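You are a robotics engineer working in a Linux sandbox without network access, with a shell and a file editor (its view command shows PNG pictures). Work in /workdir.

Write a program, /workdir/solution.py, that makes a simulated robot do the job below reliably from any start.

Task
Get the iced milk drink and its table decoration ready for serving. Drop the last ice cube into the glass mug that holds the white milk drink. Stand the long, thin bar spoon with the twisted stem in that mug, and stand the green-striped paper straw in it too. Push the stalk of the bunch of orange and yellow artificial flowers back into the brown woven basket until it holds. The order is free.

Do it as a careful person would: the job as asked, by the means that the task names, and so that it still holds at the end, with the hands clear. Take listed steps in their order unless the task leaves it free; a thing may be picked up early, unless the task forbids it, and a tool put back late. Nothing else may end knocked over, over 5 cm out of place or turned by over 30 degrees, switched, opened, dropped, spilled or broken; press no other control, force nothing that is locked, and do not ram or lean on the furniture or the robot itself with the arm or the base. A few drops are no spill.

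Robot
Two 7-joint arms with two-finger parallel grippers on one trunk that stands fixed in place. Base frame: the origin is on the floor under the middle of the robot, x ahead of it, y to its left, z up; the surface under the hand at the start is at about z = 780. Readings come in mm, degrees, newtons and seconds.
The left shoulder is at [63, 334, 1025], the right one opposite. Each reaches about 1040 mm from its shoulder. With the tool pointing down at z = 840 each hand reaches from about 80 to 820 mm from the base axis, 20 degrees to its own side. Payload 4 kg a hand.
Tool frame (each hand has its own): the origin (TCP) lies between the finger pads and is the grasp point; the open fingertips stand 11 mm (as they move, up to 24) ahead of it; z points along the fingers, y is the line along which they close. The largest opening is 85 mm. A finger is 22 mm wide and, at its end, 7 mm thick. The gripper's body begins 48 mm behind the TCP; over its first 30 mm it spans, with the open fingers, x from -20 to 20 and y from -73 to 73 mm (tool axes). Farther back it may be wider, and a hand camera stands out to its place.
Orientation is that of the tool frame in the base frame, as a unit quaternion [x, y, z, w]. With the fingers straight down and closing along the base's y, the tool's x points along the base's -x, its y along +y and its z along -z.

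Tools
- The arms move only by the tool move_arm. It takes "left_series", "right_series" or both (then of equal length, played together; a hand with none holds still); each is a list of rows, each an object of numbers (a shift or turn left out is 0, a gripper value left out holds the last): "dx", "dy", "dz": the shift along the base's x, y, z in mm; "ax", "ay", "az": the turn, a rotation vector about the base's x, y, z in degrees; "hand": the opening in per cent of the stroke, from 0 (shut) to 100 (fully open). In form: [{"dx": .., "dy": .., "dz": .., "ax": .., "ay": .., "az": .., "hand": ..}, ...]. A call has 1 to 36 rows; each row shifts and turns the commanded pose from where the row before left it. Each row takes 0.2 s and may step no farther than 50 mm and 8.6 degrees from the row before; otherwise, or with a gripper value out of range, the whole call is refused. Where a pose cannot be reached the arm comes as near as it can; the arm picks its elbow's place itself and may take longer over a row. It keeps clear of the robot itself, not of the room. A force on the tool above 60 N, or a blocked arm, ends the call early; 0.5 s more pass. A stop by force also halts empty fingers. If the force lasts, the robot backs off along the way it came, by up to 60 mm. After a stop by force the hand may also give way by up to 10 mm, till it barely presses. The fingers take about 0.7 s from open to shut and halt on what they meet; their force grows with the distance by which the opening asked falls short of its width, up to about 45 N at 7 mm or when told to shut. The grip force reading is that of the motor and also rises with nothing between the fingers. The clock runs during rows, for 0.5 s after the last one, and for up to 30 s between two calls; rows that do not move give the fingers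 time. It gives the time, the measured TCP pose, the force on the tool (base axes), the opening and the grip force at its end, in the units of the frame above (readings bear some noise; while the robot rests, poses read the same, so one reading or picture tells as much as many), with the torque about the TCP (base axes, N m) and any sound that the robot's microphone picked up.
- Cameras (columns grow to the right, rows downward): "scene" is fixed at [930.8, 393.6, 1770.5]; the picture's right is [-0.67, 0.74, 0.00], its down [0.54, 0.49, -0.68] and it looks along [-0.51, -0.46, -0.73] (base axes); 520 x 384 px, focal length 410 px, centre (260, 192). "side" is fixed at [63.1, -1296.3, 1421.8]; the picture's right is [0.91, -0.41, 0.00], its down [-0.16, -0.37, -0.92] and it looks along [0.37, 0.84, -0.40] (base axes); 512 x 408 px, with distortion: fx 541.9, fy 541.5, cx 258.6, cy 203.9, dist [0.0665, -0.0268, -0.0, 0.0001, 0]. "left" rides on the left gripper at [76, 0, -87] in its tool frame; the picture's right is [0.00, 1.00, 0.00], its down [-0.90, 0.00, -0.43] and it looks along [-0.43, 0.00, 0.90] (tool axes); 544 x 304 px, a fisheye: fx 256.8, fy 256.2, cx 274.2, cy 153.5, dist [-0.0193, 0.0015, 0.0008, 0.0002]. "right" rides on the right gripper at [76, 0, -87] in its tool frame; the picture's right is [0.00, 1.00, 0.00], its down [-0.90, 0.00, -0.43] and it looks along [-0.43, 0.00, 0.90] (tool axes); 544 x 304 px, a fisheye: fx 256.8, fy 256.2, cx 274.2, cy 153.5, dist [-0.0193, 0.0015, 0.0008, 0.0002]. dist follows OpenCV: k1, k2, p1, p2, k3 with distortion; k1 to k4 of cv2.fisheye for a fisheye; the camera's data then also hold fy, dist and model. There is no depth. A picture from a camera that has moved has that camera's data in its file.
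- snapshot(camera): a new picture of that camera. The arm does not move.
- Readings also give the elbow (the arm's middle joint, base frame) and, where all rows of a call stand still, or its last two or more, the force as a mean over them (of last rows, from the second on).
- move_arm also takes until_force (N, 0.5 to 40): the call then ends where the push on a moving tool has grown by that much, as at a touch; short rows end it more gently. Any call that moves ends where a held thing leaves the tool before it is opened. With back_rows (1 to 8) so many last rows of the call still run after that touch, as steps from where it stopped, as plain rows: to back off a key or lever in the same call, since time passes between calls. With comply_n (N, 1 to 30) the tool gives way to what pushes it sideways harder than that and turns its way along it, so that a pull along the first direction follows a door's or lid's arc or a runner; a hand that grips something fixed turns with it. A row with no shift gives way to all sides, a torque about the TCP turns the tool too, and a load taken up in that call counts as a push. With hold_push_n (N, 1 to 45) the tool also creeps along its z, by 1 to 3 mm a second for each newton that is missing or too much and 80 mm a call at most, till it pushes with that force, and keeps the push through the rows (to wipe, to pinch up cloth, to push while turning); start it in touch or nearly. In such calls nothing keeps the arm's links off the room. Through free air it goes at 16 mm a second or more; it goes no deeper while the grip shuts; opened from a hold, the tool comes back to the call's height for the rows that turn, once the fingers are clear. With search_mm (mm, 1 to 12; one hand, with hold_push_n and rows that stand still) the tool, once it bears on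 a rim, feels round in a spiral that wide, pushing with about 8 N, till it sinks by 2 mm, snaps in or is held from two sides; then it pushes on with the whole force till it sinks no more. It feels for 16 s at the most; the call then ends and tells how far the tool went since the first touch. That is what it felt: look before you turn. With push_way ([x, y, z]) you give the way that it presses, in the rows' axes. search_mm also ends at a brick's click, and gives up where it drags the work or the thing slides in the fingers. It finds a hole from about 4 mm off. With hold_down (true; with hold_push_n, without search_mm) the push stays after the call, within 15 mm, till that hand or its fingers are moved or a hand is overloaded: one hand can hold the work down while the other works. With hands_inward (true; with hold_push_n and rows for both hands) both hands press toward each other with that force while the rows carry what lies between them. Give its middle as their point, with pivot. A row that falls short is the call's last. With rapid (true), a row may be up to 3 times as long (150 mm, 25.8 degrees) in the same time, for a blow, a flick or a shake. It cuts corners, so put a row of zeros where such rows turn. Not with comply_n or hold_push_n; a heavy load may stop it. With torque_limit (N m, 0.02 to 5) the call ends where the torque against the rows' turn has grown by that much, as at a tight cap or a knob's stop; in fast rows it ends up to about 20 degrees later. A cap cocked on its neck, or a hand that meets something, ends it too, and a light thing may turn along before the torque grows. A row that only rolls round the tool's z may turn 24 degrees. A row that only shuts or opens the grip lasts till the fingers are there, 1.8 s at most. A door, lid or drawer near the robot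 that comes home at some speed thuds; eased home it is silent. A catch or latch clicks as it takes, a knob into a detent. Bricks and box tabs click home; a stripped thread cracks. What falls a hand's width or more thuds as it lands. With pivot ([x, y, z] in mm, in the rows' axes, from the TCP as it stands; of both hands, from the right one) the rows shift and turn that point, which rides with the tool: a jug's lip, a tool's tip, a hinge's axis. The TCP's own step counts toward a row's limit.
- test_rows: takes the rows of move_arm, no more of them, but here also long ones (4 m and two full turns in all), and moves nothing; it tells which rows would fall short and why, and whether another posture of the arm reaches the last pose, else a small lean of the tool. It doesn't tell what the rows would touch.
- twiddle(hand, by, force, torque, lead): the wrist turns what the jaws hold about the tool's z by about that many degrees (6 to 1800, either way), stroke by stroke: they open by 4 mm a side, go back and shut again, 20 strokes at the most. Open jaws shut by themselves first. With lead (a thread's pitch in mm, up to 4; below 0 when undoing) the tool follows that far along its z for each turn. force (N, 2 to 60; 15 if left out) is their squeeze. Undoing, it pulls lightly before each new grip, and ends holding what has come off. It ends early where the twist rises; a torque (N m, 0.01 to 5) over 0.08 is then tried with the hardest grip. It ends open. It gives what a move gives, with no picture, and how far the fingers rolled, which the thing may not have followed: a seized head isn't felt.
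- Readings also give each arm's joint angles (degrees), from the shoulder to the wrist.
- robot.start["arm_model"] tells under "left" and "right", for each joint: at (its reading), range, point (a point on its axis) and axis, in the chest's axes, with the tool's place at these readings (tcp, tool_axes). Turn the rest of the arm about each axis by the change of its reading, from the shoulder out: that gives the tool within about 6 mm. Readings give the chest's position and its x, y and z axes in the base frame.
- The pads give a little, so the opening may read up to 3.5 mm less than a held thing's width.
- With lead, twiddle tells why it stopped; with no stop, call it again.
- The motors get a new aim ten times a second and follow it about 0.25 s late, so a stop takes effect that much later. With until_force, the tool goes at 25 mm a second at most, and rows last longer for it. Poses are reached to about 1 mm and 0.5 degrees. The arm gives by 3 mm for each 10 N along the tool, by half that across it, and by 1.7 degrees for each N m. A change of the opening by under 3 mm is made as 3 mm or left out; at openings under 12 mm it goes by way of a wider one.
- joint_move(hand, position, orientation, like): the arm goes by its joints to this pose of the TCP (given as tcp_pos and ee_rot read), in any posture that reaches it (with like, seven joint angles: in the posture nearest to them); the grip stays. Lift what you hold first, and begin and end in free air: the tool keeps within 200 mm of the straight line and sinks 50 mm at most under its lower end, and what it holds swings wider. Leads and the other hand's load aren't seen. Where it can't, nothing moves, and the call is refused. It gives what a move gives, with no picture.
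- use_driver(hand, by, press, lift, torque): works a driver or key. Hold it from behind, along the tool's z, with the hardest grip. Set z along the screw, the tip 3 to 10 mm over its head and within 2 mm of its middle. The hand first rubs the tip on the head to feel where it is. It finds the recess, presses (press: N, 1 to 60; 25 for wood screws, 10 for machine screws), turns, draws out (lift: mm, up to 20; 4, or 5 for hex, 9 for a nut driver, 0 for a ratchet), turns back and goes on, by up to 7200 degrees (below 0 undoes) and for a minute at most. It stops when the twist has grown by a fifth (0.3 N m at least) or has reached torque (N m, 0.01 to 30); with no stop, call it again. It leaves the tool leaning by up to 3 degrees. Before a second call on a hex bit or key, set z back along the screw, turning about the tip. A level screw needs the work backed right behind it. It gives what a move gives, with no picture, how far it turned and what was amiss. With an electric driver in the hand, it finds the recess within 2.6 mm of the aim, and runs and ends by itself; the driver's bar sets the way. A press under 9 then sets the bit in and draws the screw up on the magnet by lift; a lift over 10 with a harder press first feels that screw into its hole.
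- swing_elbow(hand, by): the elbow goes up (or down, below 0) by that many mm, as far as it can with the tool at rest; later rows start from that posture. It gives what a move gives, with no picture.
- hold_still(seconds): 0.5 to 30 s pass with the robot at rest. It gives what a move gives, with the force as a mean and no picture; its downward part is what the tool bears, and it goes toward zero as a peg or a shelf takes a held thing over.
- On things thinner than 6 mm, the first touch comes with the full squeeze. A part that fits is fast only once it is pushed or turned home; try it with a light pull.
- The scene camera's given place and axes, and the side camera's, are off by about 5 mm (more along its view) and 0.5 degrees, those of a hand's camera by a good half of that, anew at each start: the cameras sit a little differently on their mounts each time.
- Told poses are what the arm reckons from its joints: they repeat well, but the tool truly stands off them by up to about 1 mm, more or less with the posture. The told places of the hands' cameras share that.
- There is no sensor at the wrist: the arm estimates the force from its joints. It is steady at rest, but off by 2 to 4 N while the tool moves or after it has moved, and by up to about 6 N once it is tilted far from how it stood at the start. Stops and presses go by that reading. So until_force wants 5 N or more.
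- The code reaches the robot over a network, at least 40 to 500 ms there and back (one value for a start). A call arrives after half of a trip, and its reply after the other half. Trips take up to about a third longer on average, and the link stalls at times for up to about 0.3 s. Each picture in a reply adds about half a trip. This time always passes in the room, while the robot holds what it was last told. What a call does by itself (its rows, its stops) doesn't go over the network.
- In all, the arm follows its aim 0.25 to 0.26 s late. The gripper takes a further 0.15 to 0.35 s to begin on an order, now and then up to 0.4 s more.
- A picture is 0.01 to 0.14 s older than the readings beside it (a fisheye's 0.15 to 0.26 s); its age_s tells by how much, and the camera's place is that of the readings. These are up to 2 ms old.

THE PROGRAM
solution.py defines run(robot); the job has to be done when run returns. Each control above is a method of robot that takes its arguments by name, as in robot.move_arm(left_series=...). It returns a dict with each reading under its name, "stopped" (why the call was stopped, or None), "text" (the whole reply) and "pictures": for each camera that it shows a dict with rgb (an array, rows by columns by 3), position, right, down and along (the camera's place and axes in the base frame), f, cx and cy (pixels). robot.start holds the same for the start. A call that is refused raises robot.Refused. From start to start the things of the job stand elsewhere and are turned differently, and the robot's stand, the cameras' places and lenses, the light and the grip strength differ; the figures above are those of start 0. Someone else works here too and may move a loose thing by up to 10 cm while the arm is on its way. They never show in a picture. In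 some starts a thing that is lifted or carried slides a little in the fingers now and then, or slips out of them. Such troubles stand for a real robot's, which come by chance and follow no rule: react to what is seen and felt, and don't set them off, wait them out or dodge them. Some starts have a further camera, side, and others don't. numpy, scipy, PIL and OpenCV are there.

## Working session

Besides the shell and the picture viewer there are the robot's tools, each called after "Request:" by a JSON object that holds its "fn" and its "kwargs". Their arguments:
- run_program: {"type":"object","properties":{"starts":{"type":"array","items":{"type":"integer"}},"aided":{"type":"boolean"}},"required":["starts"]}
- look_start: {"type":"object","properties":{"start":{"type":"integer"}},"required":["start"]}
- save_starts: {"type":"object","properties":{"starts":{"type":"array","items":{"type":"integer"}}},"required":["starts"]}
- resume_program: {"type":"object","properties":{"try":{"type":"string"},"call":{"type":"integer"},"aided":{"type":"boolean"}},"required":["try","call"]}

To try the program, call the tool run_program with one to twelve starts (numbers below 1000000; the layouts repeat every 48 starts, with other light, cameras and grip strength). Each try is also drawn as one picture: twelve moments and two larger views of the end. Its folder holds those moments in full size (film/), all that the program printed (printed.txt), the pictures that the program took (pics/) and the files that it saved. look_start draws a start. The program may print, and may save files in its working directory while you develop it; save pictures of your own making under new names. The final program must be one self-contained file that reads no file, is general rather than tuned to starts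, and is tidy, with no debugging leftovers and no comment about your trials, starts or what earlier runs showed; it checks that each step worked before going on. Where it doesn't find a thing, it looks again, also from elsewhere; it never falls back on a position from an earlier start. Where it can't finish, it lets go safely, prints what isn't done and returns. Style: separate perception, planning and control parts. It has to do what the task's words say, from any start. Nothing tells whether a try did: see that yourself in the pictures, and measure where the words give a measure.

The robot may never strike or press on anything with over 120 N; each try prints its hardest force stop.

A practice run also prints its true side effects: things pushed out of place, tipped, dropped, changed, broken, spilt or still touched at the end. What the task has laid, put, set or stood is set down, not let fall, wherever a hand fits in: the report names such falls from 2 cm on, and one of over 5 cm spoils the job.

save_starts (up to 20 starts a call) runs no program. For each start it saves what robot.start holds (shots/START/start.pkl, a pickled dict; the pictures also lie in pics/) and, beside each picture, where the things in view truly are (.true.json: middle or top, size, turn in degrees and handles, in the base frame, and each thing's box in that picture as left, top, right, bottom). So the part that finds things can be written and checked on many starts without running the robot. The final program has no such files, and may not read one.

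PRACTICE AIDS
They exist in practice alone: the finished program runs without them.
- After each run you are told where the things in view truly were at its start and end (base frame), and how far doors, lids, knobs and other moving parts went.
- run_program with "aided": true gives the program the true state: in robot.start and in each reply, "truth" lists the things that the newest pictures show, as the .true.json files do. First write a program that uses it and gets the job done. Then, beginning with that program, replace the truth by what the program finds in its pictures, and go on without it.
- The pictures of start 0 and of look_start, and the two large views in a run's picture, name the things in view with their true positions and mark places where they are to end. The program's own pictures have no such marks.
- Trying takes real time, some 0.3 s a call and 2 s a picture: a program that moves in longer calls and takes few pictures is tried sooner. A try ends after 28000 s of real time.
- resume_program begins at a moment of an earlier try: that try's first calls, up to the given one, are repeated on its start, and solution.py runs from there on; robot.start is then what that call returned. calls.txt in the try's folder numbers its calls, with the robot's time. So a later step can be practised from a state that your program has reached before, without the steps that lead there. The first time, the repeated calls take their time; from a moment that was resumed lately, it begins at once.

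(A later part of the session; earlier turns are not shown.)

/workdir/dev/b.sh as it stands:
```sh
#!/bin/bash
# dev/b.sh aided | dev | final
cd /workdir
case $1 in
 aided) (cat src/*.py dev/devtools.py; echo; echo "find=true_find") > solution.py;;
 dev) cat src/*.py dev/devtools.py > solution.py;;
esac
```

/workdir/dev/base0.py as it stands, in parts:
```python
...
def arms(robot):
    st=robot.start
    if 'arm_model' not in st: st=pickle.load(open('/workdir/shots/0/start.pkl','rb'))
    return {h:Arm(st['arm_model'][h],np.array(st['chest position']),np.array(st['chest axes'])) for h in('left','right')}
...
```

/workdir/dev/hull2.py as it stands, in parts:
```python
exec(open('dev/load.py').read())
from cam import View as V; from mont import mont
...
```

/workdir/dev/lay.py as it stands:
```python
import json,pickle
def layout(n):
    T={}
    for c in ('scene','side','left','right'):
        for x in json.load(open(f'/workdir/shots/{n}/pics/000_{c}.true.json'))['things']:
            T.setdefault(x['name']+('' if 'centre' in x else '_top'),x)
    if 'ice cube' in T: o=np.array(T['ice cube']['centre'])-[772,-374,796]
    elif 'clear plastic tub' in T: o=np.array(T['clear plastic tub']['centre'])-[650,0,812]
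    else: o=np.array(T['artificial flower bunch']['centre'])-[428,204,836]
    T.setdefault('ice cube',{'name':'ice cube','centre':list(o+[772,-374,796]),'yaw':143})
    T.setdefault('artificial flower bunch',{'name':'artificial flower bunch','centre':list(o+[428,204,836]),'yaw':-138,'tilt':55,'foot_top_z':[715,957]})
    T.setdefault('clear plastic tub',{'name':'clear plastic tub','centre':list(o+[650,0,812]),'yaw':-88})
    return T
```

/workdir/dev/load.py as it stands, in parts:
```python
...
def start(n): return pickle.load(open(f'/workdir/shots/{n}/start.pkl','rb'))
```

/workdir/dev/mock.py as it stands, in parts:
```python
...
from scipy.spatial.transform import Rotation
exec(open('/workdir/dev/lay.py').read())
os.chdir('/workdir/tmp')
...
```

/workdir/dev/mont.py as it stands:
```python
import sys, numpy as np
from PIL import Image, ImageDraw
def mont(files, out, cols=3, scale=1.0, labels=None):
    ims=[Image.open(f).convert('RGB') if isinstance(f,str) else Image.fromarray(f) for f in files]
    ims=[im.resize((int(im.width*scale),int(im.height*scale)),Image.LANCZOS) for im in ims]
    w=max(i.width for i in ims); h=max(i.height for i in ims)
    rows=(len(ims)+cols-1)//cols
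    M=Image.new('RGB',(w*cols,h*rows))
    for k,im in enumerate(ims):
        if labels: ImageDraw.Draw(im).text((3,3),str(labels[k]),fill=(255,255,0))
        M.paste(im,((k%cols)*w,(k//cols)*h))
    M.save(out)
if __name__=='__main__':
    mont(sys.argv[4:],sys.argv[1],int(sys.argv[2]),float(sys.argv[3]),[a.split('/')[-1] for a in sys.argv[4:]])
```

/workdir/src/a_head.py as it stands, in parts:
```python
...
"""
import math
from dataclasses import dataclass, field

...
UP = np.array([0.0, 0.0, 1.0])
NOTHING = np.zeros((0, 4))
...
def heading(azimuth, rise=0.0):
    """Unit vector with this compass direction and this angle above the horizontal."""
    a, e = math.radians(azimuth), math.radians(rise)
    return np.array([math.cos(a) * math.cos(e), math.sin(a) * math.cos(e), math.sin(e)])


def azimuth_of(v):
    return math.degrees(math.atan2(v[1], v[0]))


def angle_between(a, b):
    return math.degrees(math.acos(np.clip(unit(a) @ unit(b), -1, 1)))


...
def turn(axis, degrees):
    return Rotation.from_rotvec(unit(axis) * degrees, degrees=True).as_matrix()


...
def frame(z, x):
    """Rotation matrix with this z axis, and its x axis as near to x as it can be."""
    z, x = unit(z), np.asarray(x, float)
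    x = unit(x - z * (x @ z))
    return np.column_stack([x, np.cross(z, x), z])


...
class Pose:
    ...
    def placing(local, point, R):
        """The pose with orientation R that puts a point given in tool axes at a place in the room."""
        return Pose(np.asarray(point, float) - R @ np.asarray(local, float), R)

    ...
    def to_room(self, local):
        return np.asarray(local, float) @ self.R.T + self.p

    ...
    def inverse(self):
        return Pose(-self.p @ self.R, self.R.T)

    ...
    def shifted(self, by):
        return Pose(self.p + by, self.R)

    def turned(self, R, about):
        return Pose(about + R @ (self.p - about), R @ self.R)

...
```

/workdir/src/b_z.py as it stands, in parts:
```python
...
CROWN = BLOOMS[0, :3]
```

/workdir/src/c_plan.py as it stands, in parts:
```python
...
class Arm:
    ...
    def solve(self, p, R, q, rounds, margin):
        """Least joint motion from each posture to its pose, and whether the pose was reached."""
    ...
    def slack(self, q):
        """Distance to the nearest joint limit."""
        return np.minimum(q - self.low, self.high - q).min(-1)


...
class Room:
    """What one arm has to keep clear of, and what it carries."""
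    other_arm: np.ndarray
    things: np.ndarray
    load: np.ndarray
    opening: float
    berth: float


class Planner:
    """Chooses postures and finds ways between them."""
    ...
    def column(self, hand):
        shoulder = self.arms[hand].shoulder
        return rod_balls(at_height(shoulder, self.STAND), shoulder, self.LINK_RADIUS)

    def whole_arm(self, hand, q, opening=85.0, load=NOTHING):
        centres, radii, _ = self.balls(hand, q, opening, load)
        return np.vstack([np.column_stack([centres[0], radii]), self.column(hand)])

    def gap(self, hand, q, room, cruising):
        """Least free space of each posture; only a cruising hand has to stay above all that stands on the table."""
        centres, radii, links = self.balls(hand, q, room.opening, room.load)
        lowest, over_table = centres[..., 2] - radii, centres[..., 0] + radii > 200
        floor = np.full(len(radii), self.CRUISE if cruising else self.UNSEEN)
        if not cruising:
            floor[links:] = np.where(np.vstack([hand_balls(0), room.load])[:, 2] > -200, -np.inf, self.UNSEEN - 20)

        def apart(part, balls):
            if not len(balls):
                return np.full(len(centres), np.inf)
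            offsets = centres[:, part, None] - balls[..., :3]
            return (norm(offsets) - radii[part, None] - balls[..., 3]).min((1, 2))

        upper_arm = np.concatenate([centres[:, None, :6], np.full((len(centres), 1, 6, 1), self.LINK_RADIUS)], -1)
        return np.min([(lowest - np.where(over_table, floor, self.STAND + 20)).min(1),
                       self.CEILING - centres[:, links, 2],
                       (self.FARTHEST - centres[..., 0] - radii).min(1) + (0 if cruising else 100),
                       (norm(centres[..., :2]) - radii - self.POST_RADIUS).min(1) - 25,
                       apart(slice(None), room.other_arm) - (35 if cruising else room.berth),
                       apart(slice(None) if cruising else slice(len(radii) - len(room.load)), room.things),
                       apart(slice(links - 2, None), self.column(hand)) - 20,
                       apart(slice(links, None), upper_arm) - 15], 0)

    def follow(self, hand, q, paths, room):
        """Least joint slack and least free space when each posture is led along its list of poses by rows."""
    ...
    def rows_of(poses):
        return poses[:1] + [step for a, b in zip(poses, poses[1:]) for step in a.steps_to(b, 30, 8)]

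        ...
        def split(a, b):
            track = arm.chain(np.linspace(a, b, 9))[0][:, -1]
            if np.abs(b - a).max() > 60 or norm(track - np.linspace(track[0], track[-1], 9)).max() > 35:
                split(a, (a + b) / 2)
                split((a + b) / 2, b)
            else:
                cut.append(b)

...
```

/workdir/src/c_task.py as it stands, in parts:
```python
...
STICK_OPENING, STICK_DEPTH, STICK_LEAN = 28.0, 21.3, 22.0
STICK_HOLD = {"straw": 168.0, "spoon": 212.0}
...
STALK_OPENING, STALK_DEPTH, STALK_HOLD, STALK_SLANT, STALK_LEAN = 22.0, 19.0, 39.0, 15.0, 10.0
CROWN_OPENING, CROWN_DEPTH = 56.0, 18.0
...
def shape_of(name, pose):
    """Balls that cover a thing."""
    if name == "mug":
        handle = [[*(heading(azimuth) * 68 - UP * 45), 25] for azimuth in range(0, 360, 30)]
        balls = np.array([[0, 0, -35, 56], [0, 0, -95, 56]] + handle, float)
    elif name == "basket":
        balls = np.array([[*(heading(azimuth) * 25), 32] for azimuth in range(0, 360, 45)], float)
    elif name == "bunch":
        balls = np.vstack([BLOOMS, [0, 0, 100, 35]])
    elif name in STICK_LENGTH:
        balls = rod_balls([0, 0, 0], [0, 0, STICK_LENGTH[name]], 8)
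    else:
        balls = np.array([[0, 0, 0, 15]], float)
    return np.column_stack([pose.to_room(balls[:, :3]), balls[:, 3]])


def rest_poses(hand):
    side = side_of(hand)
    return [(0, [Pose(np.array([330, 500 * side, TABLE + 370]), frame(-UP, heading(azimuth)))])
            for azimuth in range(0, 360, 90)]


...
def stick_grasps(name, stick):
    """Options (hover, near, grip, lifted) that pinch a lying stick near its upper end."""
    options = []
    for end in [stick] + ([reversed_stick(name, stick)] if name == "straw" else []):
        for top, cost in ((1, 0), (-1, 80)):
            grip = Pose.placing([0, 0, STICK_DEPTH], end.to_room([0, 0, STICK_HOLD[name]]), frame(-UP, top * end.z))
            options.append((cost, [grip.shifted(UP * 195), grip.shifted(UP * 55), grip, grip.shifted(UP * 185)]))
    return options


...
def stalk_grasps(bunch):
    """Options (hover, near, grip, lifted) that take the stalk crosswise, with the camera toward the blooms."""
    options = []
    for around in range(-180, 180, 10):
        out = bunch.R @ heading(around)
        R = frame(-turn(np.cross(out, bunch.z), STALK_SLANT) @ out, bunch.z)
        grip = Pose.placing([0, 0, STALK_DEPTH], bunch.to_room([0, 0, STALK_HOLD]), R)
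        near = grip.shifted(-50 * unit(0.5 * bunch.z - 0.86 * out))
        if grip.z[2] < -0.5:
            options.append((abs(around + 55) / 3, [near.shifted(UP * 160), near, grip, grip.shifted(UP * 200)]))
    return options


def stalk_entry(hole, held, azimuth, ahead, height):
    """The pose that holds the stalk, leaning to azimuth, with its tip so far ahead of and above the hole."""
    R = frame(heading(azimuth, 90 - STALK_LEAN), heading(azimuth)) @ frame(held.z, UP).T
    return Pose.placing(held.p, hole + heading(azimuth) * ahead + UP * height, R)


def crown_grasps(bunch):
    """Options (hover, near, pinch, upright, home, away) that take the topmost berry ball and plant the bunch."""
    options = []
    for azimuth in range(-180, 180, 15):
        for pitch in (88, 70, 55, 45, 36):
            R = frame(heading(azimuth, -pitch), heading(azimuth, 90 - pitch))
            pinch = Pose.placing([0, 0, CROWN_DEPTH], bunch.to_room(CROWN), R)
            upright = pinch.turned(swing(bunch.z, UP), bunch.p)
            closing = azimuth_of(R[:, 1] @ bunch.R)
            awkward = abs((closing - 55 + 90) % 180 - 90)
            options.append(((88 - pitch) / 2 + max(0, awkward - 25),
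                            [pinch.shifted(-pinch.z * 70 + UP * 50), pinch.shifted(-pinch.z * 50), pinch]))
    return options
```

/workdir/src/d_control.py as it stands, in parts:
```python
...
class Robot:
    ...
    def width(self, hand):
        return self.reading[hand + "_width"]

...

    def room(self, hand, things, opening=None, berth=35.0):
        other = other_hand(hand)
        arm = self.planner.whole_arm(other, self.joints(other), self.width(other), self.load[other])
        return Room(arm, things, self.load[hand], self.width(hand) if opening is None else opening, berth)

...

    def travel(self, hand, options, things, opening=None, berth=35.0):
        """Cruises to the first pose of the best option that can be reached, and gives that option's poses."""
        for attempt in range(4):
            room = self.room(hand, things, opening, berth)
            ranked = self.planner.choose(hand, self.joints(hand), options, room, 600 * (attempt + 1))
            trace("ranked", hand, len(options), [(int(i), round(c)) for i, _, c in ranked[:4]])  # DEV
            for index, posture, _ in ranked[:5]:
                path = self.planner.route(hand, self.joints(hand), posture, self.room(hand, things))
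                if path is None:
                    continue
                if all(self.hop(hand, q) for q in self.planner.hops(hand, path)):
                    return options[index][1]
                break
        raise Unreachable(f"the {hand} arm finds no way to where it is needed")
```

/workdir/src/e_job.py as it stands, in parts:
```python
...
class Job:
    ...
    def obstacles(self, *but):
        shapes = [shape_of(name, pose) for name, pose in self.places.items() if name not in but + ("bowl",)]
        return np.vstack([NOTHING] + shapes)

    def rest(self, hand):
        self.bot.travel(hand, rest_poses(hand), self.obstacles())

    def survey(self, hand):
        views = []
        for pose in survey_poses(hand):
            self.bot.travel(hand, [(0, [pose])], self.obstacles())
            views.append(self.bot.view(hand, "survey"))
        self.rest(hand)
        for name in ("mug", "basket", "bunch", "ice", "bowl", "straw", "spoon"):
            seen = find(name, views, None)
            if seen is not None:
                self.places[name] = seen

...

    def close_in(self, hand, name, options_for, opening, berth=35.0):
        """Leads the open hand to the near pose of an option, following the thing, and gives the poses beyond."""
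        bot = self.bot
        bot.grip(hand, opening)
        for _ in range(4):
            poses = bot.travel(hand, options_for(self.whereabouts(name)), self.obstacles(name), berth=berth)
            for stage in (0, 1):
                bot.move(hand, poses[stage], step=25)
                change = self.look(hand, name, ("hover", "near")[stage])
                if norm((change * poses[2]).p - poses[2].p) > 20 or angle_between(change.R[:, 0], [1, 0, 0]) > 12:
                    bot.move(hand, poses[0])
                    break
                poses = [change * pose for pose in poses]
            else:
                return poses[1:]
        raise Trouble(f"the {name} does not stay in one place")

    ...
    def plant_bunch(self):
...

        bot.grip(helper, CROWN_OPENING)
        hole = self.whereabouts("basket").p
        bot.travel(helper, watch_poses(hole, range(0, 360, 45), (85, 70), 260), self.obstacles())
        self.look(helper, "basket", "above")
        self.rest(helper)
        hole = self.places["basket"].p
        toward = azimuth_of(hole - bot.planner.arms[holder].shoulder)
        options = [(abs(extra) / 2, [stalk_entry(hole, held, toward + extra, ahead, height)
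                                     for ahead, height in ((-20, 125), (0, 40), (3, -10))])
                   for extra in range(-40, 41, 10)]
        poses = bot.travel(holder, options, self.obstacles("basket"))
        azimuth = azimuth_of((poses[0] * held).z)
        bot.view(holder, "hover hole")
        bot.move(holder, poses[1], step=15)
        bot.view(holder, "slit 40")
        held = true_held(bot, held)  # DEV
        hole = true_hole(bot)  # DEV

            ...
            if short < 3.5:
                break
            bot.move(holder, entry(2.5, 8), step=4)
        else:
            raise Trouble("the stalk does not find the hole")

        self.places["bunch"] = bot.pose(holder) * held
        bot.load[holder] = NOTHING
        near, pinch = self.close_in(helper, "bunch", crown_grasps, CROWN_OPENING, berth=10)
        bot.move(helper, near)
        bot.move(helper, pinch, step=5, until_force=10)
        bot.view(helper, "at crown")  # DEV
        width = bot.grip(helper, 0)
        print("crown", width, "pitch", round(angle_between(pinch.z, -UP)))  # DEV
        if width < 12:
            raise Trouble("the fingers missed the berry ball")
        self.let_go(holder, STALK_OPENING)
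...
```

```bash
cd /workdir && python - <<'EOF'
s=open('src/c_plan.py').read()
s=s.replace('''    """What one arm has to keep clear of, and what it carries."""
    other_arm: np.ndarray
    things: np.ndarray
''','''    """What one arm has to keep clear of, and what it carries. Only a cruising arm keeps clear of its target."""
    other_arm: np.ndarray
    things: np.ndarray
    target: np.ndarray
''').replace('''    opening: float
    berth: float
''','''    opening: float
''')
s=s.replace("apart(slice(None), room.other_arm) - (35 if cruising else room.berth),","apart(slice(None), room.other_arm) - (30 if cruising else 5),")
s=s.replace("apart(slice(None) if cruising else slice(len(radii) - len(room.load)), room.things),","""(apart(slice(None), np.vstack([room.things, room.target])) if cruising
                        else apart(slice(len(radii) - len(room.load)), room.things) / 2),""")
open('src/c_plan.py','w').write(s)
s=open('src/d_control.py').read()
s=s.replace("def room(self, hand, things, opening=None, berth=35.0):","def room(self, hand, things, target):").replace("return Room(arm, things, self.load[hand], self.width(hand) if opening is None else opening, berth)","return Room(arm, things, target, self.load[hand], self.width(hand))")
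s=s.replace("def travel(self, hand, options, things, opening=None, berth=35.0):","def travel(self, hand, options, things, target=NOTHING):").replace("room = self.room(hand, things, opening, berth)","room = self.room(hand, things, target)").replace("posture, self.room(hand, things))","posture, room)")
open('src/d_control.py','w').write(s)
s=open('src/e_job.py').read()
s=s.replace('''    def rest(self, hand):
        self.bot.travel(hand, rest_poses(hand), self.obstacles())
''','''    def travel(self, hand, options, target=None):
        """Takes the hand to the first pose of the best option; the later poses may come close to the target."""
        shape = shape_of(target, self.places[target]) if target else NOTHING
        return self.bot.travel(hand, options, self.obstacles(target), shape)

    def rest(self, hand):
        self.travel(hand, rest_poses(hand))
''')
s=s.replace("self.bot.travel(hand, [(0, [pose])], self.obstacles())","self.travel(hand, [(0, [pose])])")
import re
s=re.sub(r'(?<!self\.)bot\.travel\((.*), self\.obstacles\(\)\)',r'self.travel(\1)',s)
s=re.sub(r'(?<!self\.)bot\.travel\((.*), self\.obstacles\(([^()]+)\)(, berth=berth)?\)',r'self.travel(\1, \2)',s)
s=s.replace(", berth=35.0","").replace(", berth=10","")
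open('src/e_job.py','w').write(s)
s=open('src/c_task.py').read()
s=s.replace('''        handle = [[*(heading(azimuth) * 68 - UP * 45), 25] for azimuth in range(0, 360, 30)]
        balls = np.array([[0, 0, -35, 56], [0, 0, -95, 56]] + handle, float)''','''        balls = np.array([[0, 0, -35, 57], [0, 0, -95, 57]], float)''')
s=s.replace('''        for top, cost in ((1, 0), (-1, 80)):
            grip = Pose.placing([0, 0, STICK_DEPTH], end.to_room([0, 0, STICK_HOLD[name]]), frame(-UP, top * end.z))
            options.append((cost, [grip.shifted(UP * 195), grip.shifted(UP * 55), grip, grip.shifted(UP * 185)]))
''','''        spot = end.to_room([0, 0, STICK_HOLD[name]])
        for top, tilt, roll in itertools.product((1, -1), (0, 10, -10), (0, 5, -5)):
            R = frame(-UP, top * end.z) @ turn([0, 1, 0], tilt) @ turn([1, 0, 0], roll)
            grip = Pose.placing([0, 0, STICK_DEPTH], spot + UP * (abs(tilt) / 6 + abs(roll) / 12), R)
            options.append((35 * (1 - top) + 12 * abs(tilt) + 10 * abs(roll),
                            [grip.shifted(UP * 195), grip.shifted(UP * 55), grip, grip.shifted(UP * 205)]))
''')
open('src/c_task.py','w').write(s)
s=open('src/a_head.py').read()
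s=s.replace("import math\n","import itertools\nimport math\n")
open('src/a_head.py','w').write(s)
EOF
grep -n "travel" src/e_job.py | cut -c1-150
cat > dev/t10.py <<'EOF'
exec(open('dev/load.py').read()); exec(open('dev/lay.py').read())
S=start(2); pl=Planner(S)
b=Pose(np.zeros(3),np.eye(3))
def held_for(around):
    out=heading(around); R=frame(-turn(np.cross(out,UP),STALK_SLANT)@out,UP)
    return Pose.placing([0,0,STALK_DEPTH],[0,0,STALK_HOLD],R).inverse()
def best(hand,options,room,n=12):
    arm=pl.arms[hand]; idx=np.repeat(np.arange(len(options)),n)
    seeds=pl.random.uniform(arm.low+15,arm.high-15,(len(idx),7))
    q,ok=arm.solve(np.array([o[1][0].p for o in options])[idx],np.array([o[1][0].R for o in options])[idx],seeds,30,4)
    q,idx=q[ok],idx[ok]
    if not len(q): return None
    g=pl.gap(hand,q,room,True); paths={i:pl.rows_of(options[i][1]) for i in set(idx)}; qe,sl,g2=pl.follow(hand,q,[paths[i] for i in idx],room)
    sc=np.where((sl>3)&(g>0),g2,-99); j=np.argmax(sc); return sc[j],idx[j],qe[j]
for hole in ([944,-150,842],[867,-129,842],[851,-194,842],[783,-237,842]):
  hole=np.array(hole,float); toward=azimuth_of(hole-pl.arms['left'].shoulder)
  for around in (-45,-100):
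    held=held_for(around)
    for lean in (10,2):
      row=[]
      for extra in (0,-15,-30,-45):
        az=toward+extra; E=[stalk_entry(hole,held,az,a,h) for a,h in ((-20,125),(0,40),(3,-10))]
        if lean<10: E.append(E[-1].turned(turn(heading(az+90),lean-10),hole).shifted(UP*4))
        r=best('left',[(0,E)],Room(pl.column('right'),NOTHING,NOTHING,NOTHING,9),60)
        if r is None or r[0]<0: row.append('   --    '); continue
        bunch=E[-1]*held; O=crown_grasps(bunch)
        r=best('right',O,Room(pl.whole_arm('left',r[2],9),NOTHING,NOTHING,NOTHING,50),8); z=O[r[1]][1][0].z
        row.append('%4d(%d,%d)'%(r[0],azimuth_of(z),90-angle_between(z,-UP)))
      print(hole[:2],around,lean,*row)
EOF
python dev/t10.py
```

```text
38:    def travel(self, hand, options, target=None):
41:        return self.bot.travel(hand, options, self.obstacles(target), shape)
44:        self.travel(hand, rest_poses(hand))
49:            self.travel(hand, [(0, [pose])])
79:            poses = self.travel(hand, options_for(self.whereabouts(name)), name)
132:            hover, release = self.travel(hand, ice_drops(self.whereabouts("mug"), held), "mug")
151:            self.travel(holder, watch_poses(target, azimuths, (58, 66), 290, range(0, 360, 90)))
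157:        self.travel(helper, watch_poses(hole, range(0, 360, 45), (85, 70), 260))
165:        poses = self.travel(holder, options, "basket")
231:        poses = self.travel(hand, options, "mug")
235:        self.travel(watcher, watch_poses(mug.p + UP * 60, azimuths, (25, 35), 340))
[ 944. -150.] -45 10   -7(44,36)    6(44,36)    --        --    
[ 944. -150.] -45 2   -3(44,36)    8(44,36)    --        --    
[ 944. -150.] -100 10    9(44,36)   24(44,36)    --        --    
[ 944. -150.] -100 2   13(44,36)   23(44,36)    --        --    
[ 867. -129.] -45 10    7(59,36)   13(59,36)   19(59,36)    --    
[ 867. -129.] -45 2    8(59,36)   12(59,36)   18(59,36)    --    
[ 867. -129.] -100 10   24(59,36)   29(59,36)   36(59,36)    --    
[ 867. -129.] -100 2   24(59,36)   29(59,36)   35(59,36)    --    
[ 851. -194.] -45 10    9(59,36)   14(59,36)   20(59,36)    --    
[ 851. -194.] -45 2    9(59,36)   14(59,36)   20(59,36)    --    
[ 851. -194.] -100 10   25(59,36)   31(59,36)   37(59,36)    --    
[ 851. -194.] -100 2   25(59,36)   30(59,36)   37(59,36)    --    
[ 783. -237.] -45 10   16(75,36)   22(75,36)   29(75,36)    --    
[ 783. -237.] -45 2   17(-29,70)   22(75,36)   30(75,36)    --    
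[ 783. -237.] -100 10   33(75,36)   40(75,36)   47(75,36)    --    
[ 783. -237.] -100 2   32(75,36)   40(75,36)   47(75,36)    --    
```

```bash
cd /workdir && python - <<'EOF'
s=open('src/c_plan.py').read()
s=s.replace('''        """Distance to the nearest joint limit."""
        return np.minimum(q - self.low, self.high - q).min(-1)''','''        """Distance to the nearest joint limit, or to a straight elbow."""
        return np.minimum(np.minimum(q - self.low, self.high - q).min(-1), np.abs(q[..., 3]) - 8)''')
open('src/c_plan.py','w').write(s)
s=open('src/c_task.py').read()
i=s.index('def crown_grasps')
s=s[:i]+'''def crown_grasps(bunch):
    """Options (hover, near, pinch) that take the topmost berry ball of a bunch that stands up."""
    options = []
    for azimuth, pitch, roll in itertools.product(range(-180, 180, 12), (88, 70, 55, 45, 36), (0, 20, -20)):
        R = frame(heading(azimuth, -pitch), heading(azimuth, 90 - pitch)) @ turn(UP, roll)
        pinch = Pose.placing([0, 0, CROWN_DEPTH], bunch.to_room(CROWN), R)
        awkward = abs((azimuth_of(R[:, 1] @ bunch.R) + 35) % 180 - 90)
        if roll == 0 or pitch < 60:
            options.append(((88 - pitch) / 2 + max(0, awkward - 25) + abs(roll),
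                            [pinch.shifted(-pinch.z * 90 + UP * 25), pinch.shifted(-pinch.z * 50), pinch]))
    return options


'''
s=s.replace("abs(around + 55) / 3","abs(around + 60) / 3")
open('src/c_task.py','w').write(s)
s=open('src/e_job.py').read()
s=s.replace("options = [(abs(extra) / 2, [stalk_entry","options = [(4 * abs(extra + 20), [stalk_entry").replace("for extra in range(-40, 41, 10)]","for extra in range(-40, 41, 5)]")
open('src/e_job.py','w').write(s)
EOF
bash dev/b.sh aided; export OMP_NUM_THREADS=1 OPENBLAS_NUM_THREADS=1; (python dev/mock.py $(seq 0 23) > tmp/a.txt 2>&1 & python dev/mock.py $(seq 24 47) > tmp/b.txt 2>&1; wait); cat tmp/a.txt tmp/b.txt
```

```text
s0 s1 s2 s3 s4 s5 s6 s7 s8 s9 s10 s11 s12 s13 s14 s15 s16 s17 s18 s19 s20 s21 s22 s23 s24 s25 s26 s27 s28 s29 s30 s31 s32 s33 s34 s35 s36 s37 s38 s39 s40 s41 s42 s43 s44 s45 s46 s47 
```

Request:
{"fn": "run_program", "kwargs": {"starts": [2,13], "aided": true}}

```text
start 2: the program ran to its end; ended at 400 s after 252 calls; force stops 0; side effects: none; picture: runs/046_start2/film.png
truly, at the start (base frame, mm): ice cube middle [872.0, -324.0, 796.0], turned 143.0 degrees; glass mug middle [551.0, 9.0, 846.0], turned -7.0 degrees; bar spoon middle [387.0, -325.0, 784.0], turned -105.0 degrees; glass mug top [528.0, 12.0, 791.0], turned -7.0 degrees; paper straw middle [537.0, -252.0, 783.0], turned 94.0 degrees; woven flower basket middle [944.0, -150.0, 826.0], turned 164.0 degrees; artificial flower bunch middle [528.0, 254.0, 836.0], turned -138.0 degrees; clear plastic tub middle [750.0, 50.0, 812.0], turned -88.0 degrees; coconut jelly middle [749.0, 50.0, 790.0]
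truly, at the end (base frame, mm): ice cube middle [513.0, -5.0, 836.0], turned 138.0 degrees; glass mug middle [551.0, 9.0, 846.0], turned -7.0 degrees; bar spoon middle [538.0, 51.0, 917.0], turned -100.0 degrees; glass mug top [528.0, 12.0, 791.0], turned -7.0 degrees; paper straw middle [519.0, 44.0, 902.0], turned -114.0 degrees; woven flower basket middle [949.0, -153.0, 826.0], turned 166.0 degrees; clear plastic tub middle [750.0, 50.0, 812.0], turned -88.0 degrees; coconut jelly middle [749.0, 50.0, 790.0]
truly, parts that move: golden syrup bottle flip lid turns from 0 (shut) to 150 (open) degrees: -0 at the start, -0 to -0 on the way, -0 at the end; dial turns from 0 (shut) to 355 (open) degrees: 0 at the start, 0 to 0 on the way, 0 at the end; kitchen scale tare button slides from 0 (shut) to 2 (open) mm: -0 at the start, -0 to -0 on the way, -0 at the end
held bunch [-37.7   0.   29.1] -> [-37.4   0.5  28.1] 0.9
short -0.0 [1.8, -0.7, -1.0]
crown 19.6 pitch 54
slid [  0.7   0.2 -25.5]
pressed [  0.8   1.5 -27.7] False
held straw [-168.     0.    21.3] -> [-170.3    1.8   21.4] 68 -105.0
held spoon [-212.    -0.    21.3] -> [-210.4    0.3   31.2] 71 -105.0

start 13: the program ran to its end; ended at 478 s after 302 calls; force stops 0; side effects: none; picture: runs/046_start13/film.png
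truly, at the start (base frame, mm): ice cube middle [822.0, -324.0, 796.0], turned 143.0 degrees; glass mug middle [507.0, 111.0, 846.0], turned -47.0 degrees; bar spoon middle [398.0, -320.0, 784.0], turned 112.0 degrees; glass mug top [491.0, 128.0, 791.0], turned -47.0 degrees; paper straw middle [505.0, -308.0, 783.0], turned -105.0 degrees; woven flower basket middle [763.0, -166.0, 826.0], turned 78.0 degrees; artificial flower bunch middle [423.0, 249.0, 825.0], turned -123.0 degrees
truly, at the end (base frame, mm): ice cube middle [470.0, 119.0, 840.0], turned 116.0 degrees; glass mug middle [507.0, 111.0, 846.0], turned -47.0 degrees; bar spoon middle [515.0, 161.0, 916.0], turned -124.0 degrees; glass mug top [491.0, 128.0, 791.0], turned -47.0 degrees; paper straw middle [487.0, 155.0, 881.0], turned -129.0 degrees; woven flower basket middle [760.0, -144.0, 826.0], turned 64.0 degrees; clear plastic tub middle [700.0, 50.0, 812.0], turned -88.0 degrees; coconut jelly middle [699.0, 50.0, 790.0]; artificial flower bunch middle [747.0, -153.0, 878.0], turned -87.0 degrees
truly, parts that move: golden syrup bottle flip lid turns from 0 (shut) to 150 (open) degrees: -0 at the start, -0 to -0 on the way, -0 at the end; dial turns from 0 (shut) to 355 (open) degrees: 0 at the start, 0 to 0 on the way, 0 at the end; kitchen scale tare button slides from 0 (shut) to 2 (open) mm: -0 at the start, -0 to -0 on the way, -0 at the end
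ice: a thing slipped out of the right hand
held bunch [-37.7   0.   29.1] -> [-37.8   0.8  28.6] 2.5
short 0.0 [-1.9, 4.6, 3.7]
crown 22.8 pitch 35
slid [-0.5  1.4 -0.4]
pressed [ 0.2  3.9 -1.5] False
held straw [-168.    -0.    21.3] -> [-167.     0.6   20.4] 68 -105.0
held spoon [-212.     0.    21.3] -> [-212.9    2.3   21.3] 68 -135.0
```

```bash
cd /workdir; for d in 046_start2 046_start13; do echo == $d; grep -A22 "at crown" runs/$d/trace.txt | sed 's/ q \[[^]]*\]//' | cut -c1-230 | head -14; done; grep -B6 -A3 "left the tool" runs/046_start13/trace.txt | sed 's/ q \[[^]]*\]//' | cut -c1-250
cat > dev/showlog.py <<'EOF'
"""showlog.py RUN 'tag,tag|idx' cols scale [gamma]"""
import pickle,sys,glob
sys.path.insert(0,'dev')
from mont import mont
import numpy as np
ims=[];lab=[]
for run in sys.argv[1].split(','):
    d=sorted(glob.glob(f'runs/{run}'))[0]; L=pickle.load(open(d+'/log.pkl','rb'))
    g=float(sys.argv[5]) if len(sys.argv)>5 else 1
    for k,e in enumerate(L):
        if any((t.isdigit() and int(t)==k) or (not t.isdigit() and t in e['tag']) for t in sys.argv[2].split(',')):
            ims.append(((e['picture']['rgb']/255.)**g*255).astype(np.uint8)); lab.append(f"{d[5:]} {k} {e['hand']} {e['tag']}")
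mont(ims,'tmp/m.png',int(sys.argv[3]),float(sys.argv[4]),lab)
EOF
rm -f tmp/m.png; python dev/showlog.py 046_start2,046_start13 "at crown,backed,pressed,check bunch" 3 0.9
```

```text
== 046_start2
    view 30 right at crown
[225.5] rows right 1 p [938.7, -165.1, 984.5] F [-1.7, 0.9, 2.9] w 19.6 38.3
[226.7] rows left 1 p [938.1, -145.2, 877.7] F [1.1, -1.9, -0.4] w 21.7 0.0
[229.2] rows left 9 p [845.4, -69.6, 930.4] F [1.5, -0.5, 0.5] w 21.7 0.1
    view 31 left backed
[232.3] rows right 6 p [919.1, -149.9, 981.4] F [-0.4, 1.6, 1.6] w 19.6 38.8
[234.6] rows right 9 {'until_force': 8} p [919.4, -149.5, 955.6] F [-0.3, 1.2, 3.8] w 19.6 38.7 stopped in row 8 (right hand): the force on the tool changed by as much as was asked; the commanded pose now lies on the row's line, a
[237.2] rows right 10 {'until_force': 40} p [919.5, -148.2, 953.4] F [-7.3, 0.4, 24.8] w 19.6 39.3
    view 32 left pressed
[240.6] rows right 1 p [920.6, -150.0, 953.9] F [-1.1, 0.1, 1.6] w 31.5 0.0
[242.7] rows right 7 p [881.6, -182.3, 958.4] F [-0.4, 1.5, 1.5] w 31.5 0.0
[243.9] rows right 3 p [881.4, -181.8, 1038.1] F [0.2, 1.0, 1.2] w 31.5 0.0
    view 33 left check bunch
    view 34 right check bunch
== 046_start13
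    view 42 right at crown
[316.1] rows right 1 p [756.1, -189.8, 988.4] F [1.9, -1.5, 0.1] w 22.8 50.7
[317.4] rows left 1 p [757.9, -157.1, 878.2] F [1.3, 3.4, 2.3] w 22.4 0.4
[320.0] rows left 9 p [690.7, -58.2, 927.4] F [-2.9, 3.1, 1.7] w 22.4 0.0
    view 43 left backed
[323.3] rows right 6 p [740.0, -167.4, 986.6] F [1.9, -0.6, 0.2] w 20.0 50.8
[324.6] rows right 9 {'until_force': 8} p [740.4, -166.4, 986.5] F [0.2, -1.5, -1.4] w 19.6 50.9 stopped in row 3 (right hand): the force on the tool changed by as much as was asked; the commanded pose now lies on the row's line, 
[327.2] rows right 10 {'until_force': 40} p [741.1, -163.9, 985.4] F [-4.7, 2.3, 29.6] w 19.6 50.6
    view 44 left pressed
[330.7] rows right 1 p [741.9, -165.4, 985.1] F [1.0, 1.1, -1.7] w 34.8 0.0
[332.7] rows right 7 p [724.9, -193.3, 1007.8] F [0.8, 1.0, -1.5] w 34.8 0.1
[334.0] rows right 3 p [724.4, -193.1, 1087.9] F [1.9, -0.5, -1.0] w 34.8 0.1
    view 45 left check bunch
    view 46 right check bunch
    view 11 right near ice
[116.3] rows right 1 p [812.8, -383.2, 863.5] F [2.0, 0.1, -0.9] w 45.2 0.0
[119.6] rows right 13 {'until_force': 12} p [833.8, -355.6, 813.5] F [0.3, 0.6, -0.7] w 45.2 0.0
    view 12 right at ice
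[122.5] rows right 1 p [833.9, -355.5, 814.0] F [0.8, 0.4, -0.5] w 24.8 51.0
    view 13 right shut ice
[126.2] rows right 15 p [834.2, -356.2, 924.4] F [1.1, 1.9, -1.4] w 0.0 41.2 stopped in row 10 (right hand): the held thing left the tool; the commanded pose is now the measured one
    view 14 left recover
[128.4] rows left 1 p [330.1, 499.5, 1150.0] F [-1.9, 2.9, 0.5] w 85.2 0.0
[129.2] rows left 1 p [330.1, 499.6, 1150.0] F [-1.8, 2.9, 0.4] w 85.2 0.1
```

View /workdir/tmp/m.png

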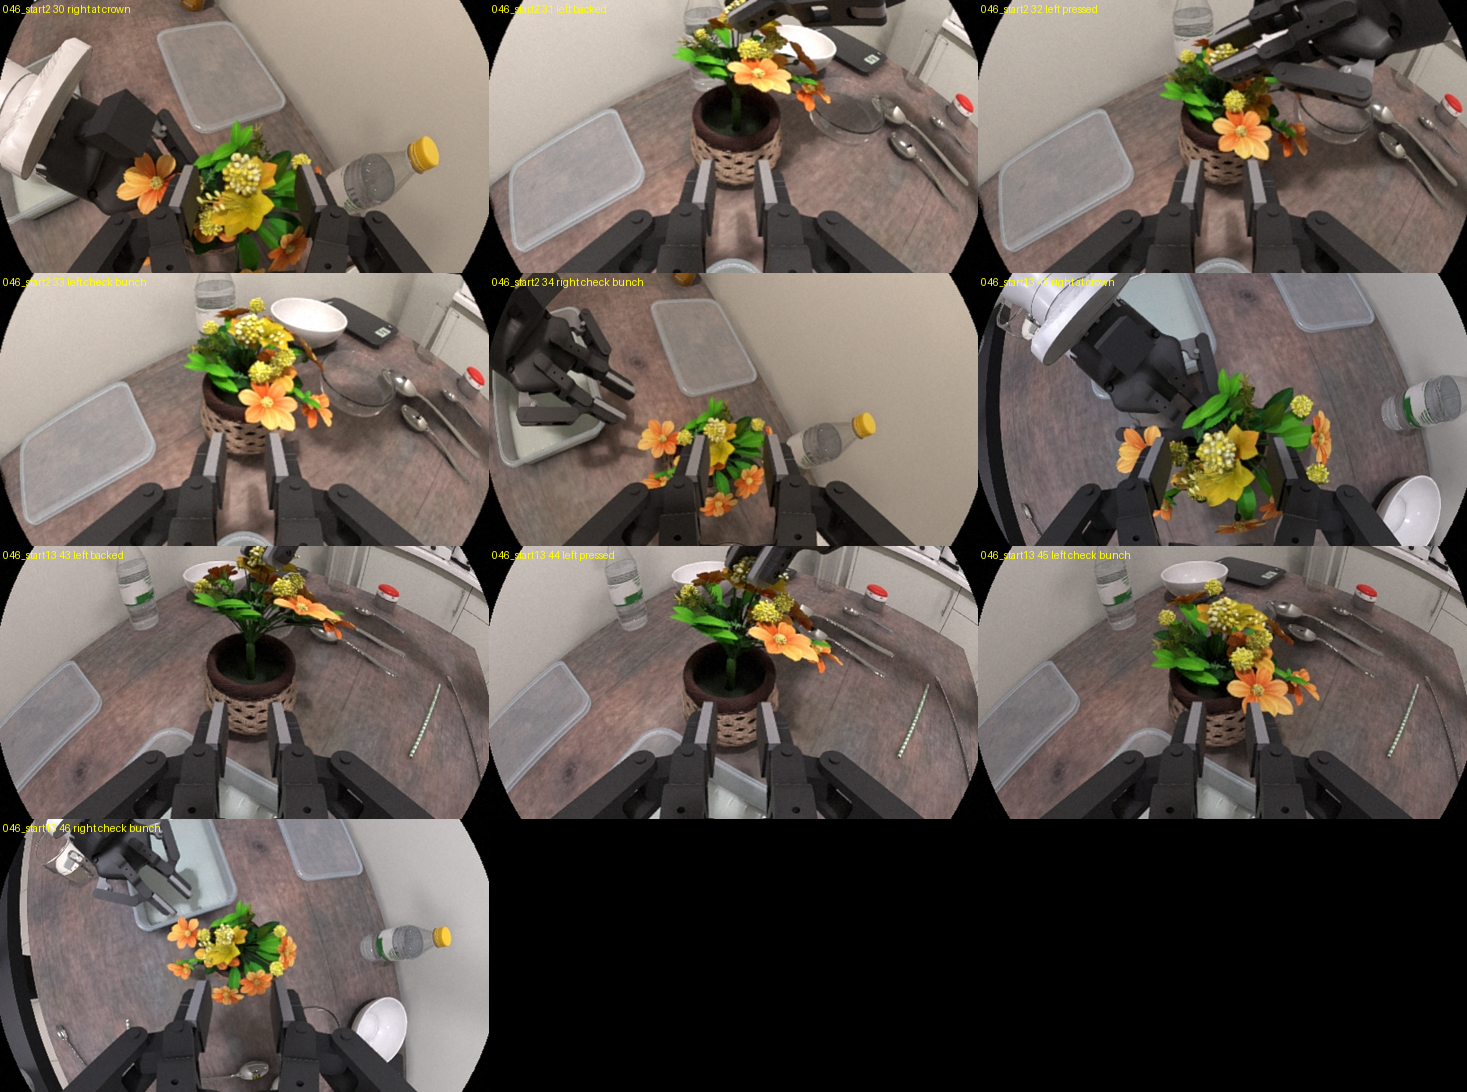

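```bash
cd /workdir && cat > dev/tr.py <<'EOF'
"""tr.py RUN names [from to]: truth per view"""
import pickle,sys,glob
d=sorted(glob.glob(f'runs/{sys.argv[1]}'))[0]; L=pickle.load(open(d+'/log.pkl','rb'))
a,b=(int(sys.argv[3]),int(sys.argv[4])) if len(sys.argv)>3 else (0,999)
last={}
for k,e in list(enumerate(L))[a:b]:
    out=[]
    for n,t in e['truth'].items():
        if any(x in n for x in sys.argv[2].split(',')) and 'centre' in t:
            s=f"{[int(x) for x in t['centre']]} y{int(t.get('yaw',0))} t{t.get('tilt')}"
            if last.get(n)!=s: out.append(n.split()[-1]+' '+s)
            last[n]=s
    if out: print(k,e['hand'],e['tag'],*out)
EOF
python dev/tr.py 046_start13 ice,bunch,basket; python dev/tr.py 046_start2 bunch,basket
```

```text
0 left survey cube [822, -324, 796] y143 t0 basket [763, -166, 826] y78 t0 bunch [423, 249, 825] y-123 t55
5 right survey bowl [850, -345, 798] y-90 t0
9 right near ice cube [838, -350, 796] y143 t0
13 right shut ice cube [838, -351, 796] y143 t0
14 left recover cube [837, -350, 796] y147 t0
23 right shut ice cube [836, -352, 796] y147 t0
24 right up ice cube [836, -351, 971] y147 t0
25 right hover mug cube [492, 126, 993] y-150 t14
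26 right release ice cube [491, 126, 884] y-150 t14
27 right check ice cube [489, 115, 835] y139 t176
34 left up bunch bunch [423, 248, 1023] y-124 t58
36 left hover hole bunch [749, -174, 1039] y-73 t13
37 left slit 40 bunch [761, -191, 954] y-73 t13
38 left slit 15 bunch [764, -195, 930] y-72 t10
39 left entered basket [764, -168, 826] y78 t0 bunch [761, -190, 905] y-72 t10
43 left backed basket [757, -163, 827] y74 t1 bunch [755, -187, 905] y-83 t14
44 left pressed basket [757, -146, 827] y59 t1 bunch [747, -166, 901] y-90 t11
45 left check bunch basket [760, -144, 826] y64 t0 bunch [747, -153, 878] y-87 t0
54 left bottom straw cube [491, 114, 835] y144 t176
55 left check straw cube [491, 114, 835] y144 t177
64 left bottom spoon cube [490, 109, 835] y137 t176
65 left check spoon cube [470, 119, 840] y116 t171
0 left survey basket [944, -150, 826] y164 t0 bunch [528, 254, 836] y-138 t55
21 left shut bunch bunch [529, 254, 836] y-138 t55
22 left up bunch bunch [528, 254, 1036] y-138 t55
23 right above basket bunch [528, 254, 1037] y-138 t55
24 left hover hole bunch [926, -155, 1041] y-87 t11
25 left slit 40 bunch [941, -168, 957] y-87 t11
26 left slit 15 bunch [947, -172, 931] y-87 t10
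27 left entered basket [947, -153, 826] y164 t0 bunch [943, -169, 906] y-87 t10
30 right at crown basket [947, -152, 826] y164 t0 bunch [943, -167, 906] y-88 t9
31 left backed basket [945, -152, 827] y164 t0 bunch [944, -169, 905] y-85 t11
32 left pressed basket [946, -152, 827] y164 t0 bunch [935, -161, 878] y-86 t1
33 left check bunch basket [949, -153, 826] y166 t0 bunch [936, -163, 878] y-85 t0
```

```bash
cd /workdir && python dev/tr.py 046_start2 straw,bar,cube 35 99; rm -f tmp/m.png; python dev/showlog.py 046_start2 "watch,mouth,bottom,check s" 3 0.9
```

```text
35 right hover straw cube [521, 0, 835] y136 t176 spoon [387, -325, 784] y-105 t0 straw [537, -252, 783] y94 t0
39 right up straw straw [536, -251, 988] y94 t0
40 left watch straw mug straw [531, 49, 1046] y-105 t68
41 left mouth straw straw [525, 51, 957] y-105 t68
42 left bottom straw cube [528, -3, 835] y151 t176 straw [520, 31, 884] y-105 t68
43 left check straw straw [521, 33, 879] y-106 t63
49 right up spoon spoon [387, -325, 989] y-105 t0
50 left watch spoon mug spoon [550, 65, 1092] y-105 t71
51 left mouth spoon spoon [558, 63, 1002] y-105 t71
52 left bottom spoon cube [530, -6, 835] y153 t176 spoon [553, 44, 929] y-105 t71 straw [531, 31, 878] y-117 t61
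53 left check spoon cube [513, -5, 836] y138 t170 spoon [538, 51, 917] y-100 t62 straw [519, 44, 902] y-114 t63
```

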